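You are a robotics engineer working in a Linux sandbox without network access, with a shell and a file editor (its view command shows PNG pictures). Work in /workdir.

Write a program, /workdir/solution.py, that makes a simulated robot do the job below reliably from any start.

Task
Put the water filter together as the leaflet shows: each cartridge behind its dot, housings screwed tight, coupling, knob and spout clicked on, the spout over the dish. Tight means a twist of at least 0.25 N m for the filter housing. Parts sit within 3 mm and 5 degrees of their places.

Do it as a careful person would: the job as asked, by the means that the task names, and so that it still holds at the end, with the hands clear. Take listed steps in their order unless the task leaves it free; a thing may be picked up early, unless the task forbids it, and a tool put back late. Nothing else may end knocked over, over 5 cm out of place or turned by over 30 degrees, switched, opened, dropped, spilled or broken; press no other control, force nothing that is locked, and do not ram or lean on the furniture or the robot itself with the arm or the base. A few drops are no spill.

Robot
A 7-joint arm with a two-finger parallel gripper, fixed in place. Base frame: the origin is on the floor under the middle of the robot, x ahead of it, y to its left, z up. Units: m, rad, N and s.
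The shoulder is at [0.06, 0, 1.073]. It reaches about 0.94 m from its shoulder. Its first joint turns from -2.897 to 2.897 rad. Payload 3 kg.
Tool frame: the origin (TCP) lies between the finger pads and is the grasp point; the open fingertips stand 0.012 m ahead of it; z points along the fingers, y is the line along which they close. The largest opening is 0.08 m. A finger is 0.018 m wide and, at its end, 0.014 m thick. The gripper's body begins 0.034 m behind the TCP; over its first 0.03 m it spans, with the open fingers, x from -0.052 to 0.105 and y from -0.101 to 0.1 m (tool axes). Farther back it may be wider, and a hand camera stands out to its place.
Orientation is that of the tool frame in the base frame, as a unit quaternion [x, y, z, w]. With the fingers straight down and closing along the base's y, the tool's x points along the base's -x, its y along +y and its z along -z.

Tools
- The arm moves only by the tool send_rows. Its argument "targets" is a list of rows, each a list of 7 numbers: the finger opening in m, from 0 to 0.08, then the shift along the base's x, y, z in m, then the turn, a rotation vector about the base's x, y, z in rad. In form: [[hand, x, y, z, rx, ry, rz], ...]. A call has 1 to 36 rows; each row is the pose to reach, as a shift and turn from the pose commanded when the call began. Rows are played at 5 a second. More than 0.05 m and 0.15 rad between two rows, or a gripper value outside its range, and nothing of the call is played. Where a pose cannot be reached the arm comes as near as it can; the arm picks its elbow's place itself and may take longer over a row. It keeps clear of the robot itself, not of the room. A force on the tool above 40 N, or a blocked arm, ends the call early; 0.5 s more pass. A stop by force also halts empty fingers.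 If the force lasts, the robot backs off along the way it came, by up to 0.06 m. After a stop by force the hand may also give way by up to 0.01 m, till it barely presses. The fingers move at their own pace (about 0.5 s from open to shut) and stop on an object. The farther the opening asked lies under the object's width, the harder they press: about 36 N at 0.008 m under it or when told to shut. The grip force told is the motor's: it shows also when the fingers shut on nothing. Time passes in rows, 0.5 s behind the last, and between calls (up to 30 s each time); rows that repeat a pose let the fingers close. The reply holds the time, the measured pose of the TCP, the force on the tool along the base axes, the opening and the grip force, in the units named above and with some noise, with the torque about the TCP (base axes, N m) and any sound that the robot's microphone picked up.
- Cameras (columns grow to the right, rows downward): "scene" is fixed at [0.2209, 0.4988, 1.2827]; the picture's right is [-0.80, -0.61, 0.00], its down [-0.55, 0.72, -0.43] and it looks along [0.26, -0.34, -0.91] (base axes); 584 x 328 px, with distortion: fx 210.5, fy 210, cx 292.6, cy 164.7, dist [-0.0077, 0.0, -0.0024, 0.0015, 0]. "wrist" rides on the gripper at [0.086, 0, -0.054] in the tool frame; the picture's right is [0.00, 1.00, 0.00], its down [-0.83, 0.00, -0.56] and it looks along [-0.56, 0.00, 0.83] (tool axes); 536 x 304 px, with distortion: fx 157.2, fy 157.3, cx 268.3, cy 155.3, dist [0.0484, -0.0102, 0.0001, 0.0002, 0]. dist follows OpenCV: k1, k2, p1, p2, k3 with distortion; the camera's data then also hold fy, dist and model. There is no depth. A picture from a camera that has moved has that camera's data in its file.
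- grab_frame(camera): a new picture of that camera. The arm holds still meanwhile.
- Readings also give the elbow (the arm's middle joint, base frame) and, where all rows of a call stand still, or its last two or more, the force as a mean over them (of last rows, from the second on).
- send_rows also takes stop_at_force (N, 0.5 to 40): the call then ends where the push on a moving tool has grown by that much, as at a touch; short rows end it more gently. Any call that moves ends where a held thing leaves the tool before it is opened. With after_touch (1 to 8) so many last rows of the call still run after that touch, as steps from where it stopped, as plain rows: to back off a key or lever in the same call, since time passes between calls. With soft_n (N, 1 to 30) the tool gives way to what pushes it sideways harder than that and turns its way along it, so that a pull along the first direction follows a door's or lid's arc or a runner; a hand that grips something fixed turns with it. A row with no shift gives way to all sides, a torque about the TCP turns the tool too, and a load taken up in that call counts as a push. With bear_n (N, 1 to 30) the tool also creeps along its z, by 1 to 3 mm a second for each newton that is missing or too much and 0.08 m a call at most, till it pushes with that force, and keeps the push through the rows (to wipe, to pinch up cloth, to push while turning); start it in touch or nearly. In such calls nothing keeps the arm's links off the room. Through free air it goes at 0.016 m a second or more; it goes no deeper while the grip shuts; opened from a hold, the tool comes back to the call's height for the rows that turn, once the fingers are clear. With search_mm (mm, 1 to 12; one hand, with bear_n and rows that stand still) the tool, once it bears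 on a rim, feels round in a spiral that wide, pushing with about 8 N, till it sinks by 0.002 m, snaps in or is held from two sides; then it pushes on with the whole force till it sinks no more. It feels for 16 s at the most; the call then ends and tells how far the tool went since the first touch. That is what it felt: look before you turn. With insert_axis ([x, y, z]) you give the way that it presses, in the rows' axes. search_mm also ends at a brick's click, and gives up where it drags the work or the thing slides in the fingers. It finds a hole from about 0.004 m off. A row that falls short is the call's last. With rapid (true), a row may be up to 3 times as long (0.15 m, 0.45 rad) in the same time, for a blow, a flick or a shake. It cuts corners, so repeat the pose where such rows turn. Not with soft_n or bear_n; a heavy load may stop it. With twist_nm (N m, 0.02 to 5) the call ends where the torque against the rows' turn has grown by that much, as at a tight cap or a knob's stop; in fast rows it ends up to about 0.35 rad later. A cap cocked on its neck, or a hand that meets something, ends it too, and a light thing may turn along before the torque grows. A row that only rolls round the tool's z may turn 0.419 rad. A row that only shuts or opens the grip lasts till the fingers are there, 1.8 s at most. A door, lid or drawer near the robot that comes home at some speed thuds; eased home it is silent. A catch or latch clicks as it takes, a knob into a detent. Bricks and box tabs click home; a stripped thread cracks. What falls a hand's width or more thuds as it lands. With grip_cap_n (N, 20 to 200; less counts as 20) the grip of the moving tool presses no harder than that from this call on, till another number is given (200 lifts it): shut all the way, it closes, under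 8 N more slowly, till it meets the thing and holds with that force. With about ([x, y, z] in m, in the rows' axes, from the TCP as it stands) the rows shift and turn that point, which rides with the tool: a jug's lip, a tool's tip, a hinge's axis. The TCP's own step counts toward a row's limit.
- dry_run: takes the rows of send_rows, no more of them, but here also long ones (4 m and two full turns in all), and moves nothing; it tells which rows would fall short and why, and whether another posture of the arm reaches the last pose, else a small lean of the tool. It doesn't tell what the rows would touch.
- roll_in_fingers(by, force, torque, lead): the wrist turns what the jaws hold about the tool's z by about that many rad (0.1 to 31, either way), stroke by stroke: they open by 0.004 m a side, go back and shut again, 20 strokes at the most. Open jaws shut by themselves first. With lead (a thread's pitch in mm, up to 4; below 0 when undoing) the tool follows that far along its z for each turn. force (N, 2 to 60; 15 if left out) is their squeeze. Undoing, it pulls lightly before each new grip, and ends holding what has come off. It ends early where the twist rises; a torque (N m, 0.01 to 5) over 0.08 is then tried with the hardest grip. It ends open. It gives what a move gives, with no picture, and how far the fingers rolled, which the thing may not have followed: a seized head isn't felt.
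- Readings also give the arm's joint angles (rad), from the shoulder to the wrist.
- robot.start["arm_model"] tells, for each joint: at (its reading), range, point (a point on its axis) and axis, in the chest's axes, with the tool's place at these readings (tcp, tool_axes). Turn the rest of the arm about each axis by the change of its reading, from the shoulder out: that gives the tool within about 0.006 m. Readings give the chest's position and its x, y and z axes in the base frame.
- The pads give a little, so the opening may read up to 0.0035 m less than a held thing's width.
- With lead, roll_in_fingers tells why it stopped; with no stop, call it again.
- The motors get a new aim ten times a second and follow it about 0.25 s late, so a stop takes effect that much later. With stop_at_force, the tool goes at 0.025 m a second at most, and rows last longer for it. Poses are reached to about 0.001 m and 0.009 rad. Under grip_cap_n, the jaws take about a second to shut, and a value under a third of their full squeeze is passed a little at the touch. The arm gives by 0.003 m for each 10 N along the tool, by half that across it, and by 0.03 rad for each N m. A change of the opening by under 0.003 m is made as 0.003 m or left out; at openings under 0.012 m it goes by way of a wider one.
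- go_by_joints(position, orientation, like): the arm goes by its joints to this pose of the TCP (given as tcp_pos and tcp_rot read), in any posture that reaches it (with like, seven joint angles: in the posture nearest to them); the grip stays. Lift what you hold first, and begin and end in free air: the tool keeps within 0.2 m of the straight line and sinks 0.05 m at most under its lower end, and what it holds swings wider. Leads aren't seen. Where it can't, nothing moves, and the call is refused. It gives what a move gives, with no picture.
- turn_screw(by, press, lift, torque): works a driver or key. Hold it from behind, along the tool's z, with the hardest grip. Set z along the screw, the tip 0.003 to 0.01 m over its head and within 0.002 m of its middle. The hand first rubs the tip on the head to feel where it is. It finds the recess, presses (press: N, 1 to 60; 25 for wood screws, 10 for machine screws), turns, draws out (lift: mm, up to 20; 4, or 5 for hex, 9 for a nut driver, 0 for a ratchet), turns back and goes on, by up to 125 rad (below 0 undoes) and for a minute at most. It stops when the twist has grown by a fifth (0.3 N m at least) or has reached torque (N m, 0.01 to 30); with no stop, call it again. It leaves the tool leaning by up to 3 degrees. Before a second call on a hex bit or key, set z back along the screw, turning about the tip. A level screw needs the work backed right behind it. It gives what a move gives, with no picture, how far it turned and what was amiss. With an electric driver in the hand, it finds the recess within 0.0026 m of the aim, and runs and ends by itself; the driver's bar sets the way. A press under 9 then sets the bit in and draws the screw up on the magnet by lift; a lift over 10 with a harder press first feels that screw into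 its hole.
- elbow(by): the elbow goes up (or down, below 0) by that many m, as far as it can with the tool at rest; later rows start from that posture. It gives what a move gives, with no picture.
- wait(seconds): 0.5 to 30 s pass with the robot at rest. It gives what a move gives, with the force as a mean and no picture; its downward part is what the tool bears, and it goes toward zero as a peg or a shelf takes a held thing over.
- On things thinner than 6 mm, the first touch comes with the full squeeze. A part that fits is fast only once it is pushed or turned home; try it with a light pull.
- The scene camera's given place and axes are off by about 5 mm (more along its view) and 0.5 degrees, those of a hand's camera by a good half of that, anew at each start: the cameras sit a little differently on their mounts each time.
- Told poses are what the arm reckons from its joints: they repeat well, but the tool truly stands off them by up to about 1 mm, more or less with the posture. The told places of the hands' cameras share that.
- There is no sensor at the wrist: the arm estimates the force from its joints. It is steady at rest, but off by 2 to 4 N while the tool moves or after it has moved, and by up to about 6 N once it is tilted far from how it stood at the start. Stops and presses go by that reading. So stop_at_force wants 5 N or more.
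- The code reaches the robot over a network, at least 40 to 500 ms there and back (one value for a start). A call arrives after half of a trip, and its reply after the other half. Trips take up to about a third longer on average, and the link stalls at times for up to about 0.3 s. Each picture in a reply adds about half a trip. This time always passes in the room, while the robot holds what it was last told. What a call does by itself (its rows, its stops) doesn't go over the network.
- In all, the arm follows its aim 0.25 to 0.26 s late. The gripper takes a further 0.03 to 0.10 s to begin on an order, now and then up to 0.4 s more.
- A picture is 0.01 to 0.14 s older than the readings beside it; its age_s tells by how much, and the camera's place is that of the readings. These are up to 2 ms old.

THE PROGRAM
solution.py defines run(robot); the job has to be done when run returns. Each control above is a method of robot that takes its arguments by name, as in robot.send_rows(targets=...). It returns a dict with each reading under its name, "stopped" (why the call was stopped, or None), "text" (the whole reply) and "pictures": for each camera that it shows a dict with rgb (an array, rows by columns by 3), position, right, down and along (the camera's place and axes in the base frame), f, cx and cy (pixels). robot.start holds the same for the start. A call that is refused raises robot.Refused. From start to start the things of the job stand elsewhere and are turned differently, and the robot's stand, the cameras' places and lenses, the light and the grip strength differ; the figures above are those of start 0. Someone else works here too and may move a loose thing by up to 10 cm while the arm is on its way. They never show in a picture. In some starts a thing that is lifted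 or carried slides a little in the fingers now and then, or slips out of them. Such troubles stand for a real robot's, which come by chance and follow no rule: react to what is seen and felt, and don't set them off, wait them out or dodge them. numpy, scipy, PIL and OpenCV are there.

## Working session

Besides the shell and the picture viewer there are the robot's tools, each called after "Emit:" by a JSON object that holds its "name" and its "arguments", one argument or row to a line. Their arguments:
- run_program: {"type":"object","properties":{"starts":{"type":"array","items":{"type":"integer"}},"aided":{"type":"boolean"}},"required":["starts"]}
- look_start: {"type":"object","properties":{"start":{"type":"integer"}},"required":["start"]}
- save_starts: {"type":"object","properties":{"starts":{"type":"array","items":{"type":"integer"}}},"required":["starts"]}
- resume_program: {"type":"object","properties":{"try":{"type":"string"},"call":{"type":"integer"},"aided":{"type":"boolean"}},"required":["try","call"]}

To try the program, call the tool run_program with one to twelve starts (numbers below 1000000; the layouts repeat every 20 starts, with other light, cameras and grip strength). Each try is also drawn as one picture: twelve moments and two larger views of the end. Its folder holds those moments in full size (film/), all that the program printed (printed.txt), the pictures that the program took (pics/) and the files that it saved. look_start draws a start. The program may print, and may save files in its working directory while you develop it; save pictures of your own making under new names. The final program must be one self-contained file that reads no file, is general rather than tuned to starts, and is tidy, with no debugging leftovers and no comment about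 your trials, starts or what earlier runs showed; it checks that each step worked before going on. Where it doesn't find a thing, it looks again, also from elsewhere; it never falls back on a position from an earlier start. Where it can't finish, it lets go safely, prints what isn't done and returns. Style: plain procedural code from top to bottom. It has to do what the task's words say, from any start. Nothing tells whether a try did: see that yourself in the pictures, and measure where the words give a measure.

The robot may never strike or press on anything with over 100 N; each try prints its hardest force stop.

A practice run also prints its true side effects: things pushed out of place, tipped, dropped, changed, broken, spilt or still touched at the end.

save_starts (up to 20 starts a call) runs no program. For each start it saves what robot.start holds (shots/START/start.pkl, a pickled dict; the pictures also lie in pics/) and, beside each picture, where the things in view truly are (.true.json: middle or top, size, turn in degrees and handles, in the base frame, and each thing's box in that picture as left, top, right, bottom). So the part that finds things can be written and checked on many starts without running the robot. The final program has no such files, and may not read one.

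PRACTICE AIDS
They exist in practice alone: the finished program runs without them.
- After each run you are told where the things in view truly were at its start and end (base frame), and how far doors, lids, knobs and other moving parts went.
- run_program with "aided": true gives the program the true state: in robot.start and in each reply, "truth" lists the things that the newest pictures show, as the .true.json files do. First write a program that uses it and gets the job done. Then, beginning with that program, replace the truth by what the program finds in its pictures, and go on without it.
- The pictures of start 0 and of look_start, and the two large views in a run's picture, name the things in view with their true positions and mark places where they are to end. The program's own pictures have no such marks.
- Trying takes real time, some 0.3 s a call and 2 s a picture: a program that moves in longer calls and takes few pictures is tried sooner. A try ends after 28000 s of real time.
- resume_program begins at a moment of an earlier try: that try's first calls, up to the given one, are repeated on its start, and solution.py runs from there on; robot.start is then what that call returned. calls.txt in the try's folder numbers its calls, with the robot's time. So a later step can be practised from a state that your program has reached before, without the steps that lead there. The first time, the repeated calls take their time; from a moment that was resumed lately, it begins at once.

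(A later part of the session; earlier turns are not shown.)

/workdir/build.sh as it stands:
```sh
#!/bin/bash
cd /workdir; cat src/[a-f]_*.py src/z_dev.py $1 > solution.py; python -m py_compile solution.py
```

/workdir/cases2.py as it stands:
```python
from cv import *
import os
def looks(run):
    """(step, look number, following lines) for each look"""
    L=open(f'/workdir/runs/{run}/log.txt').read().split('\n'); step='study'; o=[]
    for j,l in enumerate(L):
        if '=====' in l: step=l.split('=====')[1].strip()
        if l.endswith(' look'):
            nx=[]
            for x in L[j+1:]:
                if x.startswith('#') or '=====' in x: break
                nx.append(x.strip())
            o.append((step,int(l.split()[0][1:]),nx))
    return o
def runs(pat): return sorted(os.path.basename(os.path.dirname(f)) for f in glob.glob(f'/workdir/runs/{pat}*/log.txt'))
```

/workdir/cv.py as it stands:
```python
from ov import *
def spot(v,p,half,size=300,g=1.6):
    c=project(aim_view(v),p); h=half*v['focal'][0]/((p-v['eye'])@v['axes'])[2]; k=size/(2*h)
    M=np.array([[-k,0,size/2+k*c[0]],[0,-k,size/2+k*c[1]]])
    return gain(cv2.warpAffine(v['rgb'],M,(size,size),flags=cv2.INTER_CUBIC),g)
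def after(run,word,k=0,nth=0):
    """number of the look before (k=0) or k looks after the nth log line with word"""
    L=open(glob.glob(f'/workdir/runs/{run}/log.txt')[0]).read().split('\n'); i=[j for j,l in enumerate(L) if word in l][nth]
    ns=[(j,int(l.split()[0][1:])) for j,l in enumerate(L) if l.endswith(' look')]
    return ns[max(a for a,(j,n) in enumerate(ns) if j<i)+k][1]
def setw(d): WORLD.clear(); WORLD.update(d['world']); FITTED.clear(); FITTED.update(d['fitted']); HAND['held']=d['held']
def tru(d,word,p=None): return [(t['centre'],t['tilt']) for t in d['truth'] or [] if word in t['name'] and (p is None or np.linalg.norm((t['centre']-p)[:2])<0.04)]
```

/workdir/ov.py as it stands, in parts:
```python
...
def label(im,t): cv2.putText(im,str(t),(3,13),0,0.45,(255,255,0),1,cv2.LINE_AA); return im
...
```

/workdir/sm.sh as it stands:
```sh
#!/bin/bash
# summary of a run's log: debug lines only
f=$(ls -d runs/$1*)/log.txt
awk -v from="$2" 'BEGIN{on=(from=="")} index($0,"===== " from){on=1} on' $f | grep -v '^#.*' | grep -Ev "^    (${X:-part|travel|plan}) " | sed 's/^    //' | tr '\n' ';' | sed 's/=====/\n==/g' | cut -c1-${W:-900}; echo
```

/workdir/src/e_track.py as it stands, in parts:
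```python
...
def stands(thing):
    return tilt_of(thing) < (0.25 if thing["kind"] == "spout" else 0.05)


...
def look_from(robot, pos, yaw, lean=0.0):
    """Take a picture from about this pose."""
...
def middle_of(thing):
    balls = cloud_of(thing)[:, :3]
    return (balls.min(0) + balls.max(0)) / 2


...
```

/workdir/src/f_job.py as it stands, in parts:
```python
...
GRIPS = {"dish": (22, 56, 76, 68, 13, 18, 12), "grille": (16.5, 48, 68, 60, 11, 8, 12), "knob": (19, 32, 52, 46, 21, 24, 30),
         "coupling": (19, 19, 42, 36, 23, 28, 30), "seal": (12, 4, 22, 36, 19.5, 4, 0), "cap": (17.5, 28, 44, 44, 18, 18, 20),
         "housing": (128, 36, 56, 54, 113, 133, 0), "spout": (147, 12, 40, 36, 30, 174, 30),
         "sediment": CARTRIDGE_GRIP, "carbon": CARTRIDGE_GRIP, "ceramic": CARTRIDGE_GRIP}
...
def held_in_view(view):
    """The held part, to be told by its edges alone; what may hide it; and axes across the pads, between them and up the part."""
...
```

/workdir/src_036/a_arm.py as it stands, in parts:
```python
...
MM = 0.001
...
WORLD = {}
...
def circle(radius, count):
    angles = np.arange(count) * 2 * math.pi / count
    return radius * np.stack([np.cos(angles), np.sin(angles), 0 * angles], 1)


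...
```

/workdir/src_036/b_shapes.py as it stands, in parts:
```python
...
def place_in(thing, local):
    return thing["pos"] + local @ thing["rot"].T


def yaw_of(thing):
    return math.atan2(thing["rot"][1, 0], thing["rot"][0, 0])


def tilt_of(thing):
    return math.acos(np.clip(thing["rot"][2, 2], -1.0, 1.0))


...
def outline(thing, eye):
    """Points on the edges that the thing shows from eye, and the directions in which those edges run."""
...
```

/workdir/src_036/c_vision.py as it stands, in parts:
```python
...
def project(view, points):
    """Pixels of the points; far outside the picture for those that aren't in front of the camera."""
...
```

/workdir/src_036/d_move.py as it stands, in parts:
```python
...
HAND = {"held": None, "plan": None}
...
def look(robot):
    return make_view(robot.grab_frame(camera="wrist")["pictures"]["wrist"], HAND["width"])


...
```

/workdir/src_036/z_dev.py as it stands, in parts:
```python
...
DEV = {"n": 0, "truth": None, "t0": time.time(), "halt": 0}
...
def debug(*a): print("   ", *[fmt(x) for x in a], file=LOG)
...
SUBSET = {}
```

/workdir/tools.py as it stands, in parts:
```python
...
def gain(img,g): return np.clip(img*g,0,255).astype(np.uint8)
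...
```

View /workdir/v/a.png

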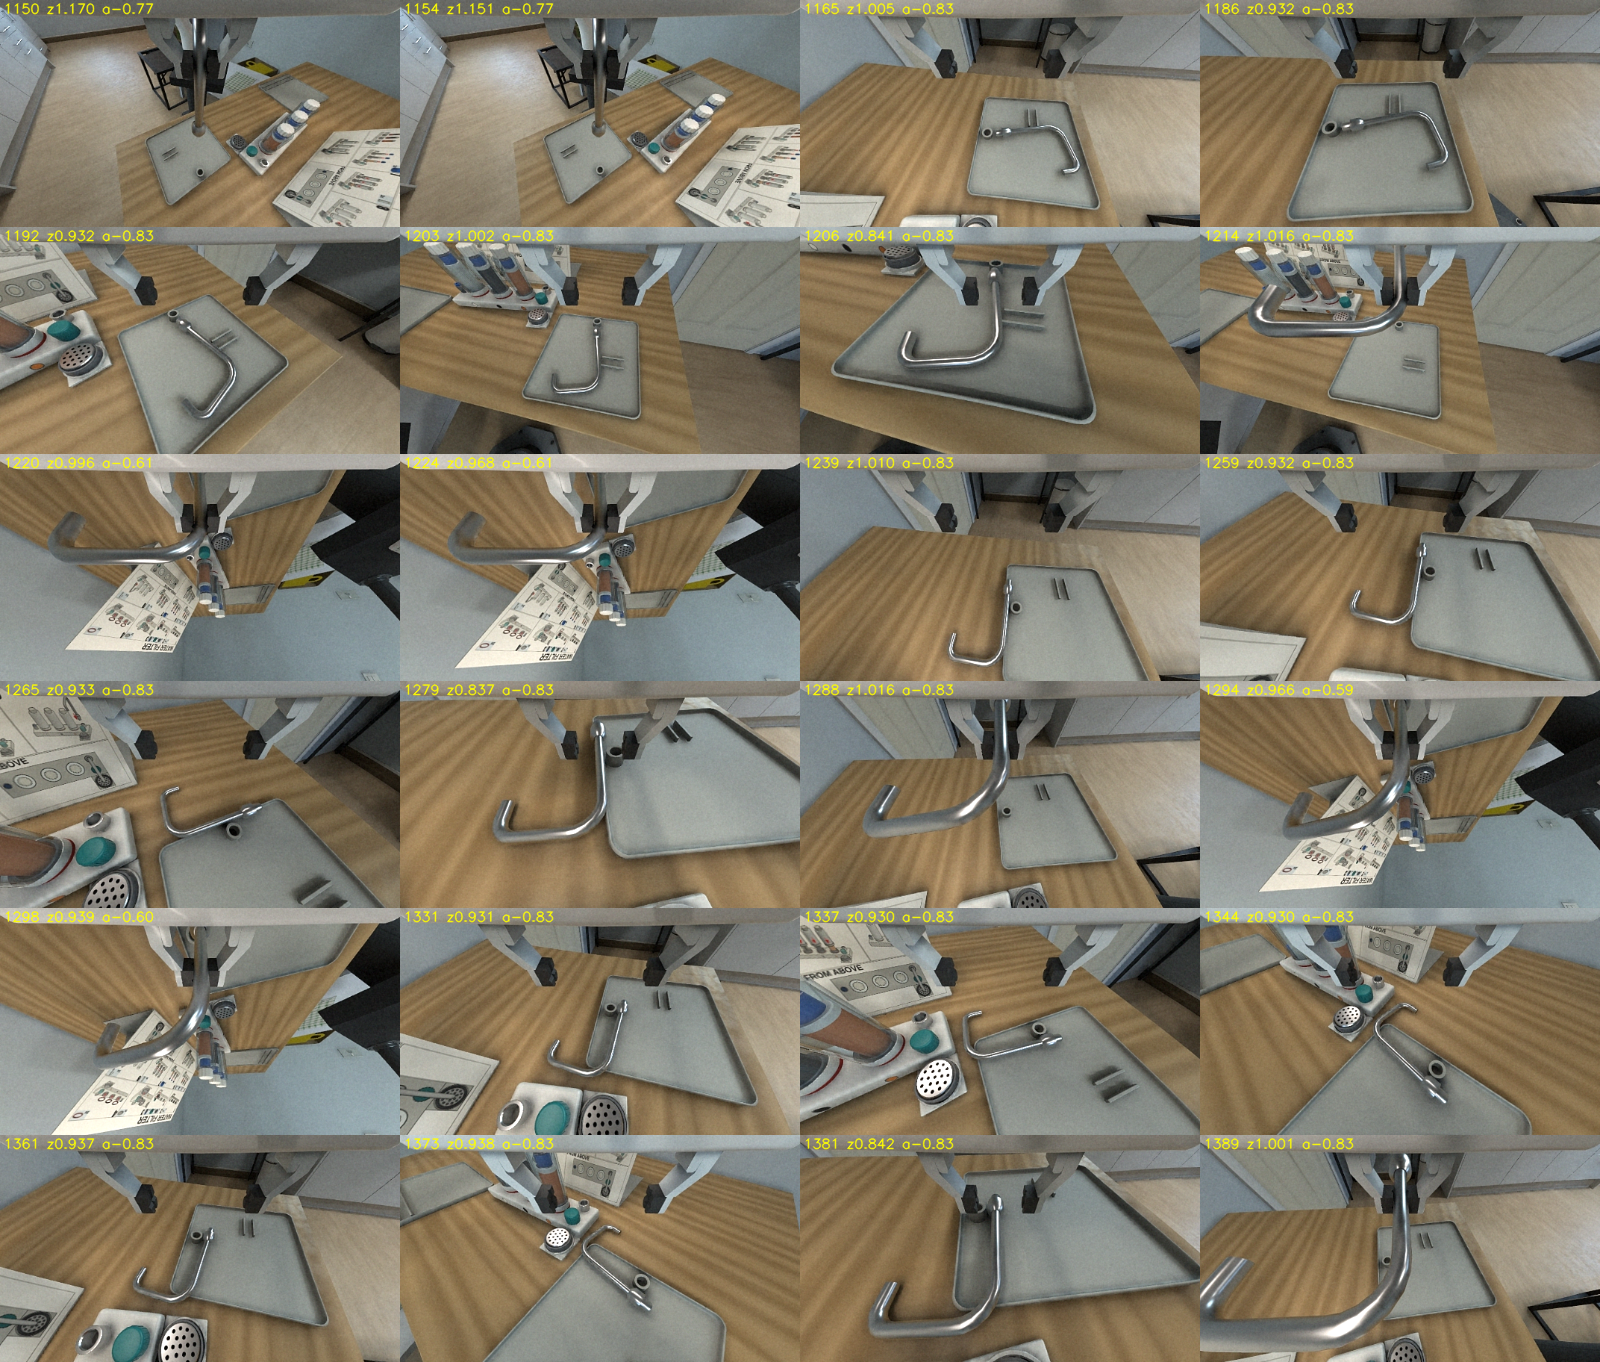

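```bash
cd /workdir && cat > t.py <<'E'
from cases2 import *
ims=[]
for run in ('032_start5','034_start47','034_start49'):
    L=[(n,nx) for st,n,nx in looks(run) if st=='spout' and any(x.startswith('held') for x in nx)]
    k=0
    for n,nx in L:
        v,d=V(run,n); setw(d)
        if stands(d['held']['home']): continue
        k+=1
        if k not in (1,3,4,6): continue
        t=held_in_view(v)[0]
        tr=[(x['centre'],x['tilt']) for x in d['truth'] or [] if 'spout' in x['name']]
        print(run,n,np.round(d['held']['pos'],3),np.round(middle_of(dict(t,shape=None,kind='spout')),3),round(math.degrees(tilt_of(t))),tr,nx[0][:70])
        im=gain(up(v['rgb'],1),1.3)
        for u in project(v,outline(t,v['eye'])[0]): cv2.circle(im,(int(round(u[0])),int(round(u[1]))),0,(0,255,0),-1)
        ims.append(label(np.ascontiguousarray(im[::-1,::-1]),f'{run} {n}'))
out(ims,3)
E
python t.py; for r in 032_start5 034_start47 034_start49 034_start45 034_start59; do echo $r; grep -E "TROUBLE|letting go|gap after push" runs/$r/log.txt | tail -14 | cut -c1-90| tr '\n' ';'; echo; done
```

```text
032_start5 121 [-0.126  0.     0.026] [ 0.523 -0.099  0.952] 88 [] held [1.2, 0.0, -0.5] [-0.0, -0.002, -0.001] 0.28 0.17 0.28
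032_start5 132 [-0.126  0.     0.026] [ 0.469 -0.155  0.83 ] 0 [] held [-0.3, -0.0, 0.1] [0.0, 0.001, 0.0] 0.25 0.21 0.27
034_start47 299 [0.106 0.    0.09 ] [ 0.553 -0.05   0.976] 92 [] held [-3.0, -0.1, -2.0] [-0.0, -0.0, 0.0] 0.13 0.11 0.17
034_start47 307 [ 0.098 -0.     0.085] [ 0.404 -0.103  0.832] 0 [] held [4.6, -0.2, 2.6] [0.0, 0.003, -0.0] 0.22 0.16 0.18
034_start47 363 [0.104 0.    0.089] [ 0.458 -0.21   0.976] 91 [] held [0.9, -0.0, 0.3] [-0.0, 0.002, 0.0] 0.26 0.23 0.3
034_start47 371 [ 0.107 -0.     0.09 ] [ 0.404 -0.104  0.831] 0 [] held [0.1, -0.0, -0.4] [-0.0, 0.002, 0.0] 0.33 0.24 0.27
034_start49 331 [-0.08   0.     0.007] [0.501 0.049 0.948] 89 [] held [1.5, 0.3, 0.3] [0.0, 0.005, 0.001] 0.35 0.3 0.34
034_start49 340 [-0.078  0.     0.007] [ 0.546 -0.046  0.83 ] 0 [] held [0.0, 0.0, 0.0] [-0.0, 0.0, -0.0] 0.27 0.3 0.3
034_start49 347 [-0.078  0.     0.007] [ 0.549 -0.041  0.83 ] 0 [] held [0.5, 0.1, -0.0] [0.0, -0.001, 0.001] 0.32 0.29 0.3
034_start49 358 [-0.078  0.001  0.007] [ 0.549 -0.041  0.83 ] 0 [] held [0.3, -0.2, 0.1] [-0.0, 0.002, -0.0] 0.35 0.27 0.3
032_start5
    TROUBLE DROPPED on purpose;    letting go [-4.9, -0.4, 14.1];    TROUBLE the fingers met something on the way to the spout;    TROUBLE the fingers met something on the way to the spout;    TROUBLE the spout doesn't stay in view;    TROUBLE the fingers met something on the way to the spout;    TROUBLE the fingers met something on the way to the spout;
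034_start47
    gap after push -0.8767 True;    TROUBLE DROPPED on purpose;    gap after push 0.2365 True;    TROUBLE DROPPED on purpose;    letting go [1.0, -0.5, 2.8];    letting go [-1.2, 0.1, 5.4];    letting go [-0.7, 0.7, 6.9];    letting go [-0.4, 0.2, -0.5];    letting go [0.5, 0.7, -2.0];    TROUBLE the spout won't stand;    gap after push 1.169 True;
034_start49
    gap after push -0.6269 True;    gap after push -0.3791 True;    TROUBLE DROPPED on purpose;    TROUBLE DROPPED on purpose;    letting go [2.1, 5.3, 21.4];    letting go [0.4, 0.3, 7.7];    letting go [-0.6, 0.6, 0.2];    letting go [0.3, -0.7, 4.9];    letting go [4.9, 2.3, 0.5];    TROUBLE the spout won't stand;    letting go [3.1, 0.5, 4.8];
034_start45
    gap after push -0.7999 True;    gap after push 0.2285 True;    TROUBLE DROPPED on purpose;    TROUBLE the fingers met something on the way to the spout;    TROUBLE the fingers met something on the way to the spout;    TROUBLE the fingers met something on the way to the spout;    TROUBLE the fingers met something on the way to the spout;
034_start59
    TROUBLE the base isn't to be seen;    TROUBLE the base isn't to be seen;    TROUBLE the base isn't to be seen;    letting go [0.1, 0.1, 0.7];    TROUBLE DROPPED on purpose;    gap after push -0.585 True;    gap after push -0.3027 True;    TROUBLE DROPPED on purpose;    TROUBLE there is no room for the hand;    TROUBLE there is no room for the hand;    TROUBLE there is no room for the hand;    TROUBLE there is no room for the hand;    TROUBLE there is no room for the hand;
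```

View /workdir/v/a.png

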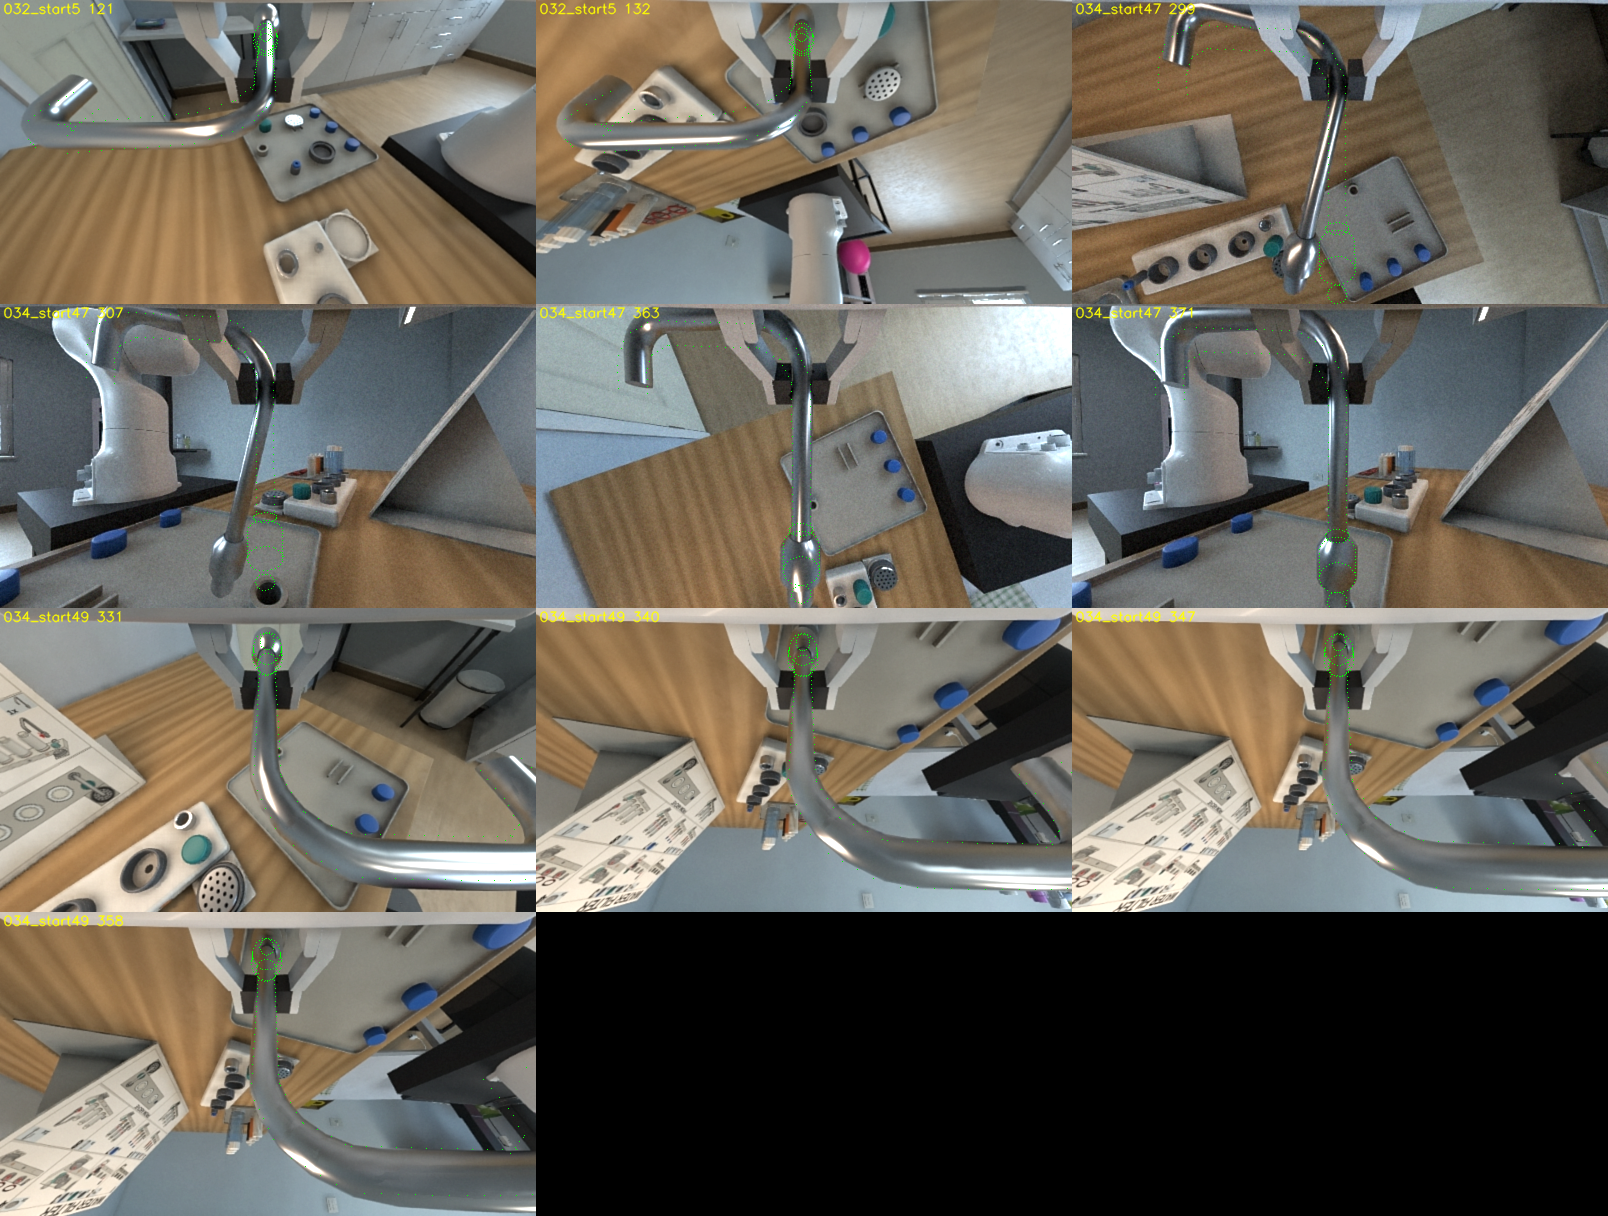

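```bash
cd /workdir && cat > exp_spout.py <<'E'


SUBSET.update({k: ("dish", "knob", "grille", "spout") for k in range(20)})
SLIDE = {1: 4, 2: 7, 3: 10, 4: 12, 5: 8}
DEV["cap"] = 1000
real_lift = lift
def lift(robot):
    real_lift(robot)
    held = HAND["held"]
    if held["kind"] == "spout" and DEV["layout"] in SLIDE:
        s = SLIDE.pop(DEV["layout"])
        GRIPS["spout"] = (147 - s,) + GRIPS["spout"][1:]
        held["pos"] = held["pos"] + s * MM * held["rot"][:, 2]
        debug("SLID", s)
real_clear = try_to
def try_to(action, robot, tries):
    r = real_clear(action, robot, tries)
    if action is go_clear:
        view = look(robot)
        base = WORLD["base"]
        look_from(robot, place_in(base, np.array([-0.06, -0.30, 0.25])), yaw_of(base) + 1.0)
        debug("END", [(t["name"], t["centre"], t["tilt"], t.get("turn")) for t in DEV["truth"] if "tap" in t["name"] or "drip" in t["name"] or "base" in t["name"]])
    return r
E
./build.sh exp_spout.py
```

```text
(no output)
```

Emit:
{"name": "run_program", "arguments": {
  "starts": [108,100,41,42,43,44,45,58],
  "aided": true
}}

```text
start 108: the program ran to its end; ended at 270 s after 198 calls; force stops 0; side effects: none; picture: runs/040_start108/film.png
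truly, at the start (base frame, m): water filter base middle [0.421, 0.429, 0.744], turned -37.0 degrees; housing seal middle [-0.018, 0.587, 0.734], turned 43.0 degrees; sediment cartridge middle [0.153, 0.52, 0.775], turned 43.0 degrees; cartridge cap middle [0.453, 0.103, 0.733], turned 48.0 degrees; housing seal middle [0.04, 0.525, 0.734], turned 43.0 degrees; carbon cartridge middle [0.045, 0.638, 0.775], turned 43.0 degrees; cartridge cap middle [0.505, 0.057, 0.733], turned 48.0 degrees; housing seal middle [0.098, 0.462, 0.734], turned 43.0 degrees; ceramic cartridge middle [0.099, 0.579, 0.775], turned 43.0 degrees; cartridge cap middle [0.558, 0.01, 0.733], turned 48.0 degrees; drip dish middle [0.511, 0.153, 0.733], turned 48.0 degrees; drip grille middle [0.601, 0.074, 0.736], turned 48.0 degrees; filter housing middle [0.1, 0.696, 0.79], turned 43.0 degrees; filter housing middle [0.158, 0.633, 0.79], turned 43.0 degrees; filter housing middle [0.215, 0.571, 0.79], turned 43.0 degrees; inlet coupling middle [0.552, 0.222, 0.738], turned 48.0 degrees
truly, at the end (base frame, m): water filter base middle [0.421, 0.43, 0.744], turned -37.0 degrees; housing seal middle [-0.018, 0.587, 0.734], turned 43.0 degrees; sediment cartridge middle [0.153, 0.52, 0.775], turned 43.0 degrees; cartridge cap middle [0.454, 0.103, 0.733], turned 48.0 degrees; housing seal middle [0.04, 0.525, 0.734], turned 43.0 degrees; carbon cartridge middle [0.045, 0.638, 0.775], turned 43.0 degrees; cartridge cap middle [0.506, 0.056, 0.733], turned 48.0 degrees; housing seal middle [0.098, 0.462, 0.734], turned 43.0 degrees; ceramic cartridge middle [0.099, 0.579, 0.775], turned 43.0 degrees; cartridge cap middle [0.558, 0.009, 0.733], turned 48.0 degrees; drip dish middle [0.496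, 0.316, 0.737], turned 128.0 degrees; drip grille middle [0.497, 0.317, 0.746], turned -11.0 degrees; filter housing middle [0.1, 0.696, 0.79], turned 43.0 degrees; filter housing middle [0.158, 0.633, 0.79], turned 43.0 degrees; filter housing middle [0.215, 0.571, 0.79], turned 43.0 degrees; inlet coupling middle [0.554, 0.22, 0.738], turned 48.0 degrees
The water filter is put together.

start 100: the program ran to its end; ended at 290 s after 198 calls; force stops 0; side effects: none; picture: runs/040_start100/film.png
truly, at the start (base frame, m): water filter base middle [0.464, 0.142, 0.744], turned -86.0 degrees; housing seal middle [0.297, 0.552, 0.734], turned -2.0 degrees; sediment cartridge middle [0.371, 0.384, 0.775], turned -2.0 degrees; cartridge cap middle [0.318, -0.104, 0.733], turned -5.0 degrees; housing seal middle [0.294, 0.467, 0.734], turned -2.0 degrees; carbon cartridge middle [0.376, 0.544, 0.775], turned -2.0 degrees; cartridge cap middle [0.312, -0.174, 0.733], turned -5.0 degrees; housing seal middle [0.291, 0.382, 0.734], turned -2.0 degrees; ceramic cartridge middle [0.374, 0.464, 0.775], turned -2.0 degrees; cartridge cap middle [0.306, -0.243, 0.733], turned -5.0 degrees; drip dish middle [0.392, -0.12, 0.733], turned -5.0 degrees; drip grille middle [0.382, -0.24, 0.736], turned -5.0 degrees; filter housing middle [0.457, 0.546, 0.79], turned -2.0 degrees; filter housing middle [0.453, 0.461, 0.79], turned -2.0 degrees; filter housing middle [0.45, 0.376, 0.79], turned -2.0 degrees; inlet coupling middle [0.471, -0.112, 0.738], turned -5.0 degrees
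truly, at the end (base frame, m): water filter base middle [0.464, 0.142, 0.744], turned -86.0 degrees; housing seal middle [0.297, 0.552, 0.734], turned -2.0 degrees; sediment cartridge middle [0.371, 0.384, 0.775], turned -2.0 degrees; cartridge cap middle [0.318, -0.105, 0.733], turned -5.0 degrees; housing seal middle [0.294, 0.467, 0.734], turned -2.0 degrees; carbon cartridge middle [0.376, 0.544, 0.775], turned -2.0 degrees; cartridge cap middle [0.311, -0.174, 0.733], turned -5.0 degrees; housing seal middle [0.291, 0.382, 0.734], turned -2.0 degrees; ceramic cartridge middle [0.374, 0.464, 0.775], turned -2.0 degrees; cartridge cap middle [0.305, -0.244, 0.733], turned -5.0 degrees; drip dish middle [0.428, 0.011, 0.737], turned 79.0 degrees; drip grille middle [0.428, 0.011, 0.746], turned -40.0 degrees; filter housing middle [0.457, 0.546, 0.79], turned -2.0 degrees; filter housing middle [0.453, 0.461, 0.79], turned -2.0 degrees; filter housing middle [0.45, 0.376, 0.79], turned -2.0 degrees; inlet coupling middle [0.472, -0.114, 0.738], turned -5.0 degrees
The water filter is put together.

start 41: the program ran to its end; ended at 491 s after 292 calls; force stops 0; side effects: none; picture: runs/040_start41/film.png
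truly, at the start (base frame, m): water filter base middle [0.49, 0.143, 0.744], turned -99.0 degrees; housing seal middle [0.29, 0.57, 0.734], turned 1.0 degrees; sediment cartridge middle [0.372, 0.407, 0.775], turned 1.0 degrees; cartridge cap middle [0.28, -0.118, 0.733], turned 0.0 degrees; housing seal middle [0.291, 0.485, 0.734], turned 1.0 degrees; carbon cartridge middle [0.37, 0.567, 0.775], turned 1.0 degrees; cartridge cap middle [0.28, -0.188, 0.733], turned 0.0 degrees; housing seal middle [0.292, 0.4, 0.734], turned 1.0 degrees; ceramic cartridge middle [0.371, 0.487, 0.775], turned 1.0 degrees; cartridge cap middle [0.279, -0.258, 0.733], turned 0.0 degrees; drip dish middle [0.356, -0.128, 0.733], turned 0.0 degrees; drip grille middle [0.355, -0.248, 0.736], turned 0.0 degrees; filter housing middle [0.45, 0.573, 0.79], turned 1.0 degrees; filter housing middle [0.451, 0.488, 0.79], turned 1.0 degrees; filter housing middle [0.452, 0.403, 0.79], turned 1.0 degrees; inlet coupling middle [0.434, -0.114, 0.738], turned 0.0 degrees
truly, at the end (base frame, m): water filter base middle [0.49, 0.143, 0.744], turned -99.0 degrees; housing seal middle [0.29, 0.57, 0.734], turned 1.0 degrees; sediment cartridge middle [0.372, 0.407, 0.775], turned 1.0 degrees; cartridge cap middle [0.281, -0.117, 0.733], turned 0.0 degrees; housing seal middle [0.291, 0.485, 0.734], turned 1.0 degrees; carbon cartridge middle [0.37, 0.567, 0.775], turned 1.0 degrees; cartridge cap middle [0.281, -0.187, 0.733], turned 0.0 degrees; housing seal middle [0.292, 0.4, 0.734], turned 1.0 degrees; ceramic cartridge middle [0.371, 0.487, 0.775], turned 1.0 degrees; cartridge cap middle [0.281, -0.257, 0.733], turned 0.0 degrees; drip dish middle [0.425, 0.025, 0.737], turned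 25.0 degrees; drip grille middle [0.424, 0.025, 0.746], turned -79.0 degrees; filter housing middle [0.45, 0.573, 0.79], turned 1.0 degrees; filter housing middle [0.451, 0.488, 0.79], turned 1.0 degrees; filter housing middle [0.452, 0.403, 0.79], turned 1.0 degrees; inlet coupling middle [0.435, -0.112, 0.738], turned 0.0 degrees
grille: the grille slipped out of the fingers
The water filter is put together.

start 42: the program ran to its end; ended at 424 s after 243 calls; force stops 0; side effects: none; picture: runs/040_start42/film.png
truly, at the start (base frame, m): water filter base middle [0.551, 0.141, 0.744], turned -88.0 degrees; housing seal middle [0.358, 0.56, 0.734], turned 1.0 degrees; sediment cartridge middle [0.441, 0.397, 0.775], turned 1.0 degrees; cartridge cap middle [0.341, -0.095, 0.733], turned 0.0 degrees; housing seal middle [0.36, 0.475, 0.734], turned 1.0 degrees; carbon cartridge middle [0.439, 0.557, 0.775], turned 1.0 degrees; cartridge cap middle [0.341, -0.165, 0.733], turned 0.0 degrees; housing seal middle [0.361, 0.391, 0.734], turned 1.0 degrees; ceramic cartridge middle [0.44, 0.477, 0.775], turned 1.0 degrees; cartridge cap middle [0.341, -0.235, 0.733], turned 0.0 degrees; drip dish middle [0.417, -0.105, 0.733], turned 0.0 degrees; drip grille middle [0.417, -0.225, 0.736], turned 0.0 degrees; filter housing middle [0.518, 0.563, 0.79], turned 1.0 degrees; filter housing middle [0.52, 0.478, 0.79], turned 1.0 degrees; filter housing middle [0.521, 0.393, 0.79], turned 1.0 degrees; inlet coupling middle [0.495, -0.09, 0.738], turned 0.0 degrees
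truly, at the end (base frame, m): water filter base middle [0.551, 0.141, 0.744], turned -88.0 degrees; housing seal middle [0.358, 0.56, 0.734], turned 1.0 degrees; sediment cartridge middle [0.441, 0.397, 0.775], turned 1.0 degrees; cartridge cap middle [0.341, -0.096, 0.733], turned -1.0 degrees; housing seal middle [0.36, 0.475, 0.734], turned 1.0 degrees; carbon cartridge middle [0.439, 0.557, 0.775], turned 1.0 degrees; cartridge cap middle [0.34, -0.166, 0.733], turned -1.0 degrees; housing seal middle [0.361, 0.391, 0.734], turned 1.0 degrees; ceramic cartridge middle [0.44, 0.477, 0.775], turned 1.0 degrees; cartridge cap middle [0.339, -0.236, 0.733], turned 0.0 degrees; drip dish middle [0.51, 0.012, 0.737], turned 79.0 degrees; drip grille middle [0.511, 0.012, 0.746], turned -85.0 degrees; filter housing middle [0.518, 0.563, 0.79], turned 1.0 degrees; filter housing middle [0.52, 0.478, 0.79], turned 1.0 degrees; filter housing middle [0.521, 0.393, 0.79], turned 1.0 degrees; inlet coupling middle [0.495, -0.092, 0.738], turned -1.0 degrees
spout: the part doesn't go into its seat
The water filter is put together.

start 43: the program ran to its end; ended at 330 s after 206 calls; force stops 0; side effects: none; picture: runs/040_start43/film.png
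truly, at the start (base frame, m): water filter base middle [0.396, 0.464, 0.744], turned -40.0 degrees; housing seal middle [0.0, 0.636, 0.734], turned 45.0 degrees; sediment cartridge middle [0.173, 0.576, 0.775], turned 45.0 degrees; cartridge cap middle [0.485, 0.14, 0.733], turned 47.0 degrees; housing seal middle [0.06, 0.576, 0.734], turned 45.0 degrees; carbon cartridge middle [0.06, 0.689, 0.775], turned 45.0 degrees; cartridge cap middle [0.535, 0.092, 0.733], turned 47.0 degrees; housing seal middle [0.12, 0.516, 0.734], turned 45.0 degrees; ceramic cartridge middle [0.117, 0.633, 0.775], turned 45.0 degrees; cartridge cap middle [0.586, 0.044, 0.733], turned 47.0 degrees; drip dish middle [0.544, 0.188, 0.733], turned 47.0 degrees; drip grille middle [0.631, 0.106, 0.736], turned 47.0 degrees; filter housing middle [0.113, 0.75, 0.79], turned 45.0 degrees; filter housing middle [0.173, 0.689, 0.79], turned 45.0 degrees; filter housing middle [0.233, 0.629, 0.79], turned 45.0 degrees; inlet coupling middle [0.587, 0.255, 0.738], turned 47.0 degrees
truly, at the end (base frame, m): water filter base middle [0.396, 0.464, 0.744], turned -40.0 degrees; housing seal middle [0.0, 0.636, 0.734], turned 45.0 degrees; sediment cartridge middle [0.173, 0.576, 0.775], turned 45.0 degrees; cartridge cap middle [0.485, 0.14, 0.733], turned 47.0 degrees; housing seal middle [0.06, 0.576, 0.734], turned 45.0 degrees; carbon cartridge middle [0.06, 0.689, 0.775], turned 45.0 degrees; cartridge cap middle [0.535, 0.092, 0.733], turned 47.0 degrees; housing seal middle [0.12, 0.516, 0.734], turned 45.0 degrees; ceramic cartridge middle [0.117, 0.633, 0.775], turned 45.0 degrees; cartridge cap middle [0.586, 0.044, 0.733], turned 47.0 degrees; drip dish middle [0.467, 0.347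, 0.737], turned 136.0 degrees; drip grille middle [0.467, 0.348, 0.746], turned -17.0 degrees; filter housing middle [0.113, 0.75, 0.79], turned 45.0 degrees; filter housing middle [0.173, 0.689, 0.79], turned 45.0 degrees; filter housing middle [0.233, 0.629, 0.79], turned 45.0 degrees; inlet coupling middle [0.587, 0.255, 0.738], turned 47.0 degrees
The water filter is put together.

start 44: the program ran to its end; ended at 364 s after 245 calls; force stops 0; side effects: none; picture: runs/040_start44/film.png
truly, at the start (base frame, m): water filter base middle [0.505, 0.289, 0.744], turned -91.0 degrees; housing seal middle [0.338, 0.681, 0.734], turned 1.0 degrees; sediment cartridge middle [0.422, 0.519, 0.775], turned 1.0 degrees; cartridge cap middle [0.365, 0.039, 0.733], turned -5.0 degrees; housing seal middle [0.34, 0.596, 0.734], turned 1.0 degrees; carbon cartridge middle [0.418, 0.678, 0.775], turned 1.0 degrees; cartridge cap middle [0.358, -0.031, 0.733], turned -5.0 degrees; housing seal middle [0.343, 0.511, 0.734], turned 1.0 degrees; ceramic cartridge middle [0.42, 0.598, 0.775], turned 1.0 degrees; cartridge cap middle [0.352, -0.1, 0.733], turned -5.0 degrees; drip dish middle [0.44, 0.022, 0.733], turned -5.0 degrees; drip grille middle [0.429, -0.097, 0.736], turned -5.0 degrees; filter housing middle [0.498, 0.685, 0.79], turned 1.0 degrees; filter housing middle [0.5, 0.6, 0.79], turned 1.0 degrees; filter housing middle [0.503, 0.516, 0.79], turned 1.0 degrees; inlet coupling middle [0.519, 0.03, 0.738], turned -5.0 degrees
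truly, at the end (base frame, m): water filter base middle [0.505, 0.289, 0.744], turned -91.0 degrees; housing seal middle [0.338, 0.681, 0.734], turned 1.0 degrees; sediment cartridge middle [0.422, 0.519, 0.775], turned 1.0 degrees; cartridge cap middle [0.365, 0.039, 0.733], turned -5.0 degrees; housing seal middle [0.34, 0.596, 0.734], turned 1.0 degrees; carbon cartridge middle [0.418, 0.678, 0.775], turned 1.0 degrees; cartridge cap middle [0.358, -0.03, 0.733], turned -5.0 degrees; housing seal middle [0.343, 0.511, 0.734], turned 1.0 degrees; ceramic cartridge middle [0.42, 0.598, 0.775], turned 1.0 degrees; cartridge cap middle [0.352, -0.1, 0.733], turned -5.0 degrees; drip dish middle [0.457, 0.162, 0.737], turned 81.0 degrees; drip grille middle [0.457, 0.162, 0.746], turned -67.0 degrees; filter housing middle [0.498, 0.685, 0.79], turned 1.0 degrees; filter housing middle [0.5, 0.6, 0.79], turned 1.0 degrees; filter housing middle [0.503, 0.516, 0.79], turned 1.0 degrees; inlet coupling middle [0.518, 0.031, 0.738], turned -5.0 degrees
spout: the part doesn't go into its seat
The water filter is put together.

start 45: the program ran to its end; ended at 483 s after 321 calls; force stops 0; side effects: none; picture: runs/040_start45/film.png
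truly, at the start (base frame, m): water filter base middle [0.429, 0.139, 0.744], turned -88.0 degrees; housing seal middle [0.252, 0.565, 0.734], turned -1.0 degrees; sediment cartridge middle [0.328, 0.398, 0.775], turned -1.0 degrees; cartridge cap middle [0.253, -0.141, 0.733], turned 5.0 degrees; housing seal middle [0.25, 0.48, 0.734], turned -1.0 degrees; carbon cartridge middle [0.332, 0.558, 0.775], turned -1.0 degrees; cartridge cap middle [0.259, -0.211, 0.733], turned 5.0 degrees; housing seal middle [0.248, 0.395, 0.734], turned -1.0 degrees; ceramic cartridge middle [0.33, 0.478, 0.775], turned -1.0 degrees; cartridge cap middle [0.265, -0.281, 0.733], turned 5.0 degrees; drip dish middle [0.33, -0.145, 0.733], turned 5.0 degrees; drip grille middle [0.34, -0.264, 0.736], turned 5.0 degrees; filter housing middle [0.412, 0.561, 0.79], turned -1.0 degrees; filter housing middle [0.41, 0.476, 0.79], turned -1.0 degrees; filter housing middle [0.408, 0.391, 0.79], turned -1.0 degrees; inlet coupling middle [0.406, -0.123, 0.738], turned 5.0 degrees
truly, at the end (base frame, m): water filter base middle [0.429, 0.139, 0.744], turned -88.0 degrees; housing seal middle [0.252, 0.565, 0.734], turned -1.0 degrees; sediment cartridge middle [0.328, 0.398, 0.775], turned -1.0 degrees; cartridge cap middle [0.253, -0.142, 0.733], turned 5.0 degrees; housing seal middle [0.25, 0.48, 0.734], turned -1.0 degrees; carbon cartridge middle [0.332, 0.558, 0.775], turned -1.0 degrees; cartridge cap middle [0.26, -0.211, 0.733], turned 5.0 degrees; housing seal middle [0.248, 0.395, 0.734], turned -1.0 degrees; ceramic cartridge middle [0.33, 0.478, 0.775], turned -1.0 degrees; cartridge cap middle [0.266, -0.281, 0.733], turned 5.0 degrees; drip dish middle [0.389, 0.01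, 0.737], turned 36.0 degrees; drip grille middle [0.39, 0.01, 0.746], turned -100.0 degrees; filter housing middle [0.412, 0.561, 0.79], turned -1.0 degrees; filter housing middle [0.41, 0.476, 0.79], turned -1.0 degrees; filter housing middle [0.408, 0.391, 0.79], turned -1.0 degrees; inlet coupling middle [0.406, -0.122, 0.738], turned 5.0 degrees
grille: the grille slipped out of the fingers
The water filter is put together.

start 58: the program ran to its end; ended at 695 s after 405 calls; force stops 0; side effects: none; picture: runs/040_start58/film.png
truly, at the start (base frame, m): water filter base middle [0.457, 0.159, 0.744], turned -92.0 degrees; housing seal middle [0.263, 0.569, 0.734], turned 0.0 degrees; sediment cartridge middle [0.341, 0.403, 0.775], turned 0.0 degrees; cartridge cap middle [0.242, -0.108, 0.733], turned 8.0 degrees; housing seal middle [0.262, 0.484, 0.734], turned 0.0 degrees; carbon cartridge middle [0.343, 0.563, 0.775], turned 0.0 degrees; cartridge cap middle [0.252, -0.177, 0.733], turned 8.0 degrees; housing seal middle [0.261, 0.399, 0.734], turned 0.0 degrees; ceramic cartridge middle [0.342, 0.483, 0.775], turned 0.0 degrees; cartridge cap middle [0.262, -0.246, 0.733], turned 8.0 degrees; drip dish middle [0.319, -0.107, 0.733], turned 8.0 degrees; drip grille middle [0.336, -0.226, 0.736], turned 8.0 degrees; filter housing middle [0.423, 0.567, 0.79], turned 0.0 degrees; filter housing middle [0.422, 0.482, 0.79], turned 0.0 degrees; filter housing middle [0.421, 0.397, 0.79], turned 0.0 degrees; inlet coupling middle [0.394, -0.081, 0.738], turned 8.0 degrees
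truly, at the end (base frame, m): water filter base middle [0.456, 0.159, 0.744], turned -92.0 degrees; housing seal middle [0.263, 0.569, 0.734], turned 0.0 degrees; sediment cartridge middle [0.341, 0.403, 0.775], turned 0.0 degrees; cartridge cap middle [0.245, -0.108, 0.733], turned 8.0 degrees; housing seal middle [0.262, 0.484, 0.734], turned 0.0 degrees; carbon cartridge middle [0.343, 0.563, 0.775], turned 0.0 degrees; cartridge cap middle [0.255, -0.177, 0.733], turned 8.0 degrees; housing seal middle [0.261, 0.399, 0.734], turned 0.0 degrees; ceramic cartridge middle [0.342, 0.483, 0.775], turned 0.0 degrees; cartridge cap middle [0.264, -0.246, 0.733], turned 8.0 degrees; drip dish middle [0.405, 0.034, 0.737], turned 30.0 degrees; drip grille middle [0.405, 0.033, 0.746], turned 59.0 degrees; filter housing middle [0.423, 0.567, 0.79], turned 0.0 degrees; filter housing middle [0.422, 0.482, 0.79], turned 0.0 degrees; filter housing middle [0.421, 0.397, 0.79], turned 0.0 degrees; inlet coupling middle [0.397, -0.082, 0.738], turned 8.0 degrees
knob: the knob isn't on its seat
The water filter is put together.
```

```bash
cd /workdir; for r in $(ls -d runs/040_*); do echo "$(basename $r): $(sed -n '/===== spout/,$p' $r/log.txt | grep -E '^    (SLID|felt|gap|miss|TROUBLE|END)' | sed -E 's/^ +//; s/(miss \[[^]]*\]).*/\1/' | tr '\n' ';' | cut -c1-1300)"; echo; done; W=2500 ./sm.sh 040_start58 knob
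```

```text
040_start100: miss [0.3, 1.3, -30.4];miss [1.2, 0.2, -29.9];gap 1.258;gap after push -0.04376 True;END [('water filter base', [0.464, 0.142, 0.744], 0, None), ('drip dish', [0.428, 0.011, 0.737], 0, None), ('drip grille', [0.428, 0.011, 0.746], 0, None)];

040_start108: miss [-1.7, -1.3, -30.0];miss [0.0, 0.6, -29.5];gap 1.777;gap after push 0.6499 True;END [('water filter base', [0.421, 0.43, 0.744], 0, None), ('drip dish', [0.496, 0.316, 0.737], 0, None), ('drip grille', [0.497, 0.317, 0.746], 0, None)];

040_start41: SLID 4;miss [1.4, 1.1, -30.0];miss [0.0, -0.7, -29.9];gap 21.12;felt 21.12 148.6;miss [-1.0, 1.0, -25.8];miss [0.7, 0.4, -29.7];gap 1.957;gap after push 1.454 True;END [('water filter base', [0.49, 0.143, 0.744], 0, None), ('drip dish', [0.425, 0.025, 0.737], 0, None), ('drip grille', [0.424, 0.025, 0.746], 180, None)];

040_start42: SLID 7;miss [-0.9, 1.3, -31.2];miss [-0.3, -0.7, -30.2];gap 22.42;felt 22.42 146.7;miss [0.0, 0.2, -26.0];miss [0.1, 0.3, -30.7];gap 16.16;gap after search 15.46;felt 15.46 146.2;miss [2.3, 2.0, -22.8];miss [0.8, 0.3, -30.0];gap 15.87;gap after search 15.46;felt 15.46 145.7;TROUBLE the part doesn't go into its seat;miss [-0.7, 1.4, -29.9];miss [0.4, 0.4, -29.8];gap 1.155;gap after push -0.04773 True;END [('water filter base', [0.551, 0.141, 0.744], 0, None), ('drip dish', [0.51, 0.012, 0.737], 0, None), ('drip grille', [0.511, 0.012, 0.746], 0, None)];

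040_start43: SLID 10;miss [0.9, -1.0, -30.1];miss [0.2, 0.2, -30.9];gap 26.66;felt 26.66 147.8;miss [1.3, 1.6, -26.1];miss [1.1, 0.2, -30.0];gap 1.32;gap after push 0.3167 True;END [('water filter base', [0.396, 0.464, 0.744], 0, None), ('drip dish', [0.467, 0.347, 0.737], 0, None), ('drip grille', [0.467, 0.348, 0.746], 0, None)];

040_start44: SLID 12;miss [-1.4, -0.7, -30.4];miss [0.3, -1.5, -30.7];miss [0.3, -0.2, -29.7];gap 13.23;felt 13.23 134;miss [0.2, 0.5, -25.3];miss [-0.2, -0.2, -30.2];gap 13.72;gap after search 12.91;felt 12.91 134;miss [4.1, 0.0, -22.0];miss [-0.1, 0.2, -30.5];gap 27.77;gap after search 12.72;felt 12.72 134;TROUBLE the part doesn't go into its seat;miss [-2.4, -1.6, -30.0];miss [0.6, 0.2, -29.9];gap 12.77;felt 12.77 134;miss [0.4, -0.3, -25.6];miss [0.2, 0.3, -30.2];gap 13;gap after search 12.1;gap after push 11 True;END [('water filter base', [0.505, 0.289, 0.744], 0, None), ('drip dish', [0.457, 0.162, 0.737], 0, None), ('drip grille', [0.457, 0.162, 0.746], 0, None)];

040_start45: SLID 8;miss [-3.6, 1.2, -30.4];miss [0.6, -0.3, -29.8];gap 24.18;felt 24.18 147.4;miss [0.8, 0.2, -26.0];miss [3.0, -0.6, -30.3];miss [1.0, 0.1, -29.9];gap 1.417;gap after push 0.1185 True;END [('water filter base', [0.429, 0.139, 0.744], 0, None), ('drip dish', [0.389, 0.01, 0.737], 0, None), ('drip grille', [0.39, 0.01, 0.746], 180, None)];

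040_start58: miss [0.8, -1.7, -30.6];miss [0.1, 0.3, -30.5];gap 2.089;gap after push 0.7886 True;END [('water filter base', [0.456, 0.159, 0.744], 0, None), ('drip dish', [0.405, 0.034, 0.737], 0, None), ('drip grille', [0.405, 0.033, 0.746], 0, None)];


== knob;grip [-1.4, 0.1, 0.0] [-0.0, 0.0, -0.0] 0.29 ;held [-9.0, -0.0, 5.0] [0.0, -0.221, 0.0] 0.36 0.46 ;base [-0.4, -0.5] 0.05 0.66;held [0.0, -0.0, -0.1] [0.0, -0.0, 0.0] 0.45 0.45 ;base [0.0, 0.0] -0.14 0.54;miss [0.2, 0.6, -21.2] [0.007, 0.22, -0.0];held [-0.0, -0.0, 0.1] [-0.0, 0.0, 0.0] 0.39 0.38 ;base [0.5, 0.4] -0.01 0.44;miss [0.1, -0.3, -20.7] [-0.001, -0.001, 0.0];gap 8.756;gap after push 7.456 False;base [-0.4, -0.2] -0.07 0.55;over seat knob [0.0, -0.0, 18.6] 0 0.04;TROUBLE the knob isn't on its seat;
== knob;NEAR knob [0.4628, 0.0396, 0.8634] 1 0.1374 [];FAR knob [0.401, 0.0337, 0.7435] 178 0.8587 [];NEAR knob [0.4013, 0.0338, 0.7425] 179 0.7962 [];FOUND knob [0.4009, 0.0338, 0.7555] 179;SET DOWN [0.4165, -0.2354, 0.7526] -0.62;letting go [-0.6, -0.3, -0.3];NEAR knob [0.4117, -0.2198, 0.739] 90 0.6655 [];FOUND knob [0.4149, -0.2324, 0.739] 90;SET DOWN [0.3539, 0.6733, 0.7599] -0.45;letting go [0.9, 0.5, -0.0];NEAR knob [0.3457, 0.6762, 0.7325] 1 0.6692 [];FOUND knob [0.3454, 0.676, 0.72] 0;grip [-0.7, 0.8, 0.0] [-0.0, 0.0, -0.0] 0.37 ;held [-3.3, 0.5, 1.9] [-0.001, -0.02, 0.0] 0.36 0.46 ;base [-0.0, -0.6] 0.04 0.66;held [0.0, 0.2, -0.0] [0.0, 0.0, 0.0] 0.48 0.48 ;base [-0.3, 0.2] -0.09 0.49;miss [-0.2, 0.0, -21.3] [0.001, 0.018, -0.0];held [-0.0, 0.1, 0.0] [0.0, -0.0, -0.0] 0.48 0.48 ;base [-0.0, -0.2] 0 0.47;miss [-0.5, -0.4, -21.1] [-0.002, 0.003, 0.0];gap -0.6264;gap after push -1.819 True;base [-0.2, 0.1] -0.17 0.48;over seat knob [0.0, -0.1, -0.1] 0 0.74;
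== grille;grip [-0.2, 1.4, -0.0] [-0.0, -0.0, -0.0] 0.42 T[-1.3,-0.1,0.1]0;held [-0.0, 0.0, 0.0] [-0.0, -0.0, -0.0] 0.45 0.47 T[-0.8,-1.5,-0.4]0;base [-0.5, -0.2] 0.1 0.67;held [0.0, -0.0, -0.0] [-0.0, -0.0, -0.0] 0.47 0.47 T[-0.7,-1.0,0.3]0;base [0.4, -0.2] -0.35 0.49;bearer [-0.0, -0.1, 0.0];miss [-1.3, 0.5, -11.3] [0.0, -0.003, 0.0];held [-0.0, 0.0, 0.0] [-0.0, 0.0, -0.0] 0.48 0.48 T[-1.1,-1.7,0.2]0;base [-0.1, 0.1] -0 0.52;bearer [-0.0, -0.1, 0.0];miss [0.1, 0.0, -10.2] [0.0, -0.004, 0.0];gap -0.01155;base [0.9, 0.2] 0.39 0.57;bearer [0.3, -0.3, 0.0];over seat grille [-0.9, 0.3, 0.0] 0 0.55;
== spout;grip [1.0, 1.6, -0.0] [-0.001, 0.007, -0.0] 0.31 ;tray 0.44 0.45;held [-1.5, 0.3, 0.0] [-0.001, -0.01, 0.0] 0.35 0.35 ;base [-1.4, -0.5] 0.18 0.71;held [0.7, 0.2, -0.0] [-0.0, 0.005, 0.0] 0.35 0.35 ;base [0.3, -0.1] -0.08 0.62;miss [0.8, -1.7, -30.6] [0.002, -0.011, 0.007];held [0.4, -0.0, -0.0] [-0.0, 0.003, 0.0] 0.36 0.36 ;base [-0.2, -0.3] -0.09 0.62;miss [0.1, 0.3, -30.5] [-0.0, 0.0, -0.003];gap 2.089;gap after push 0.7886 True;END [('water filter base', [0.456, 0.159, 0.744], 0, None), ('drip dish', [0.405, 0.034, 0.737], 0, None), ('drip grille', [0.405, 0.033, 0.746], 0, None)];
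```

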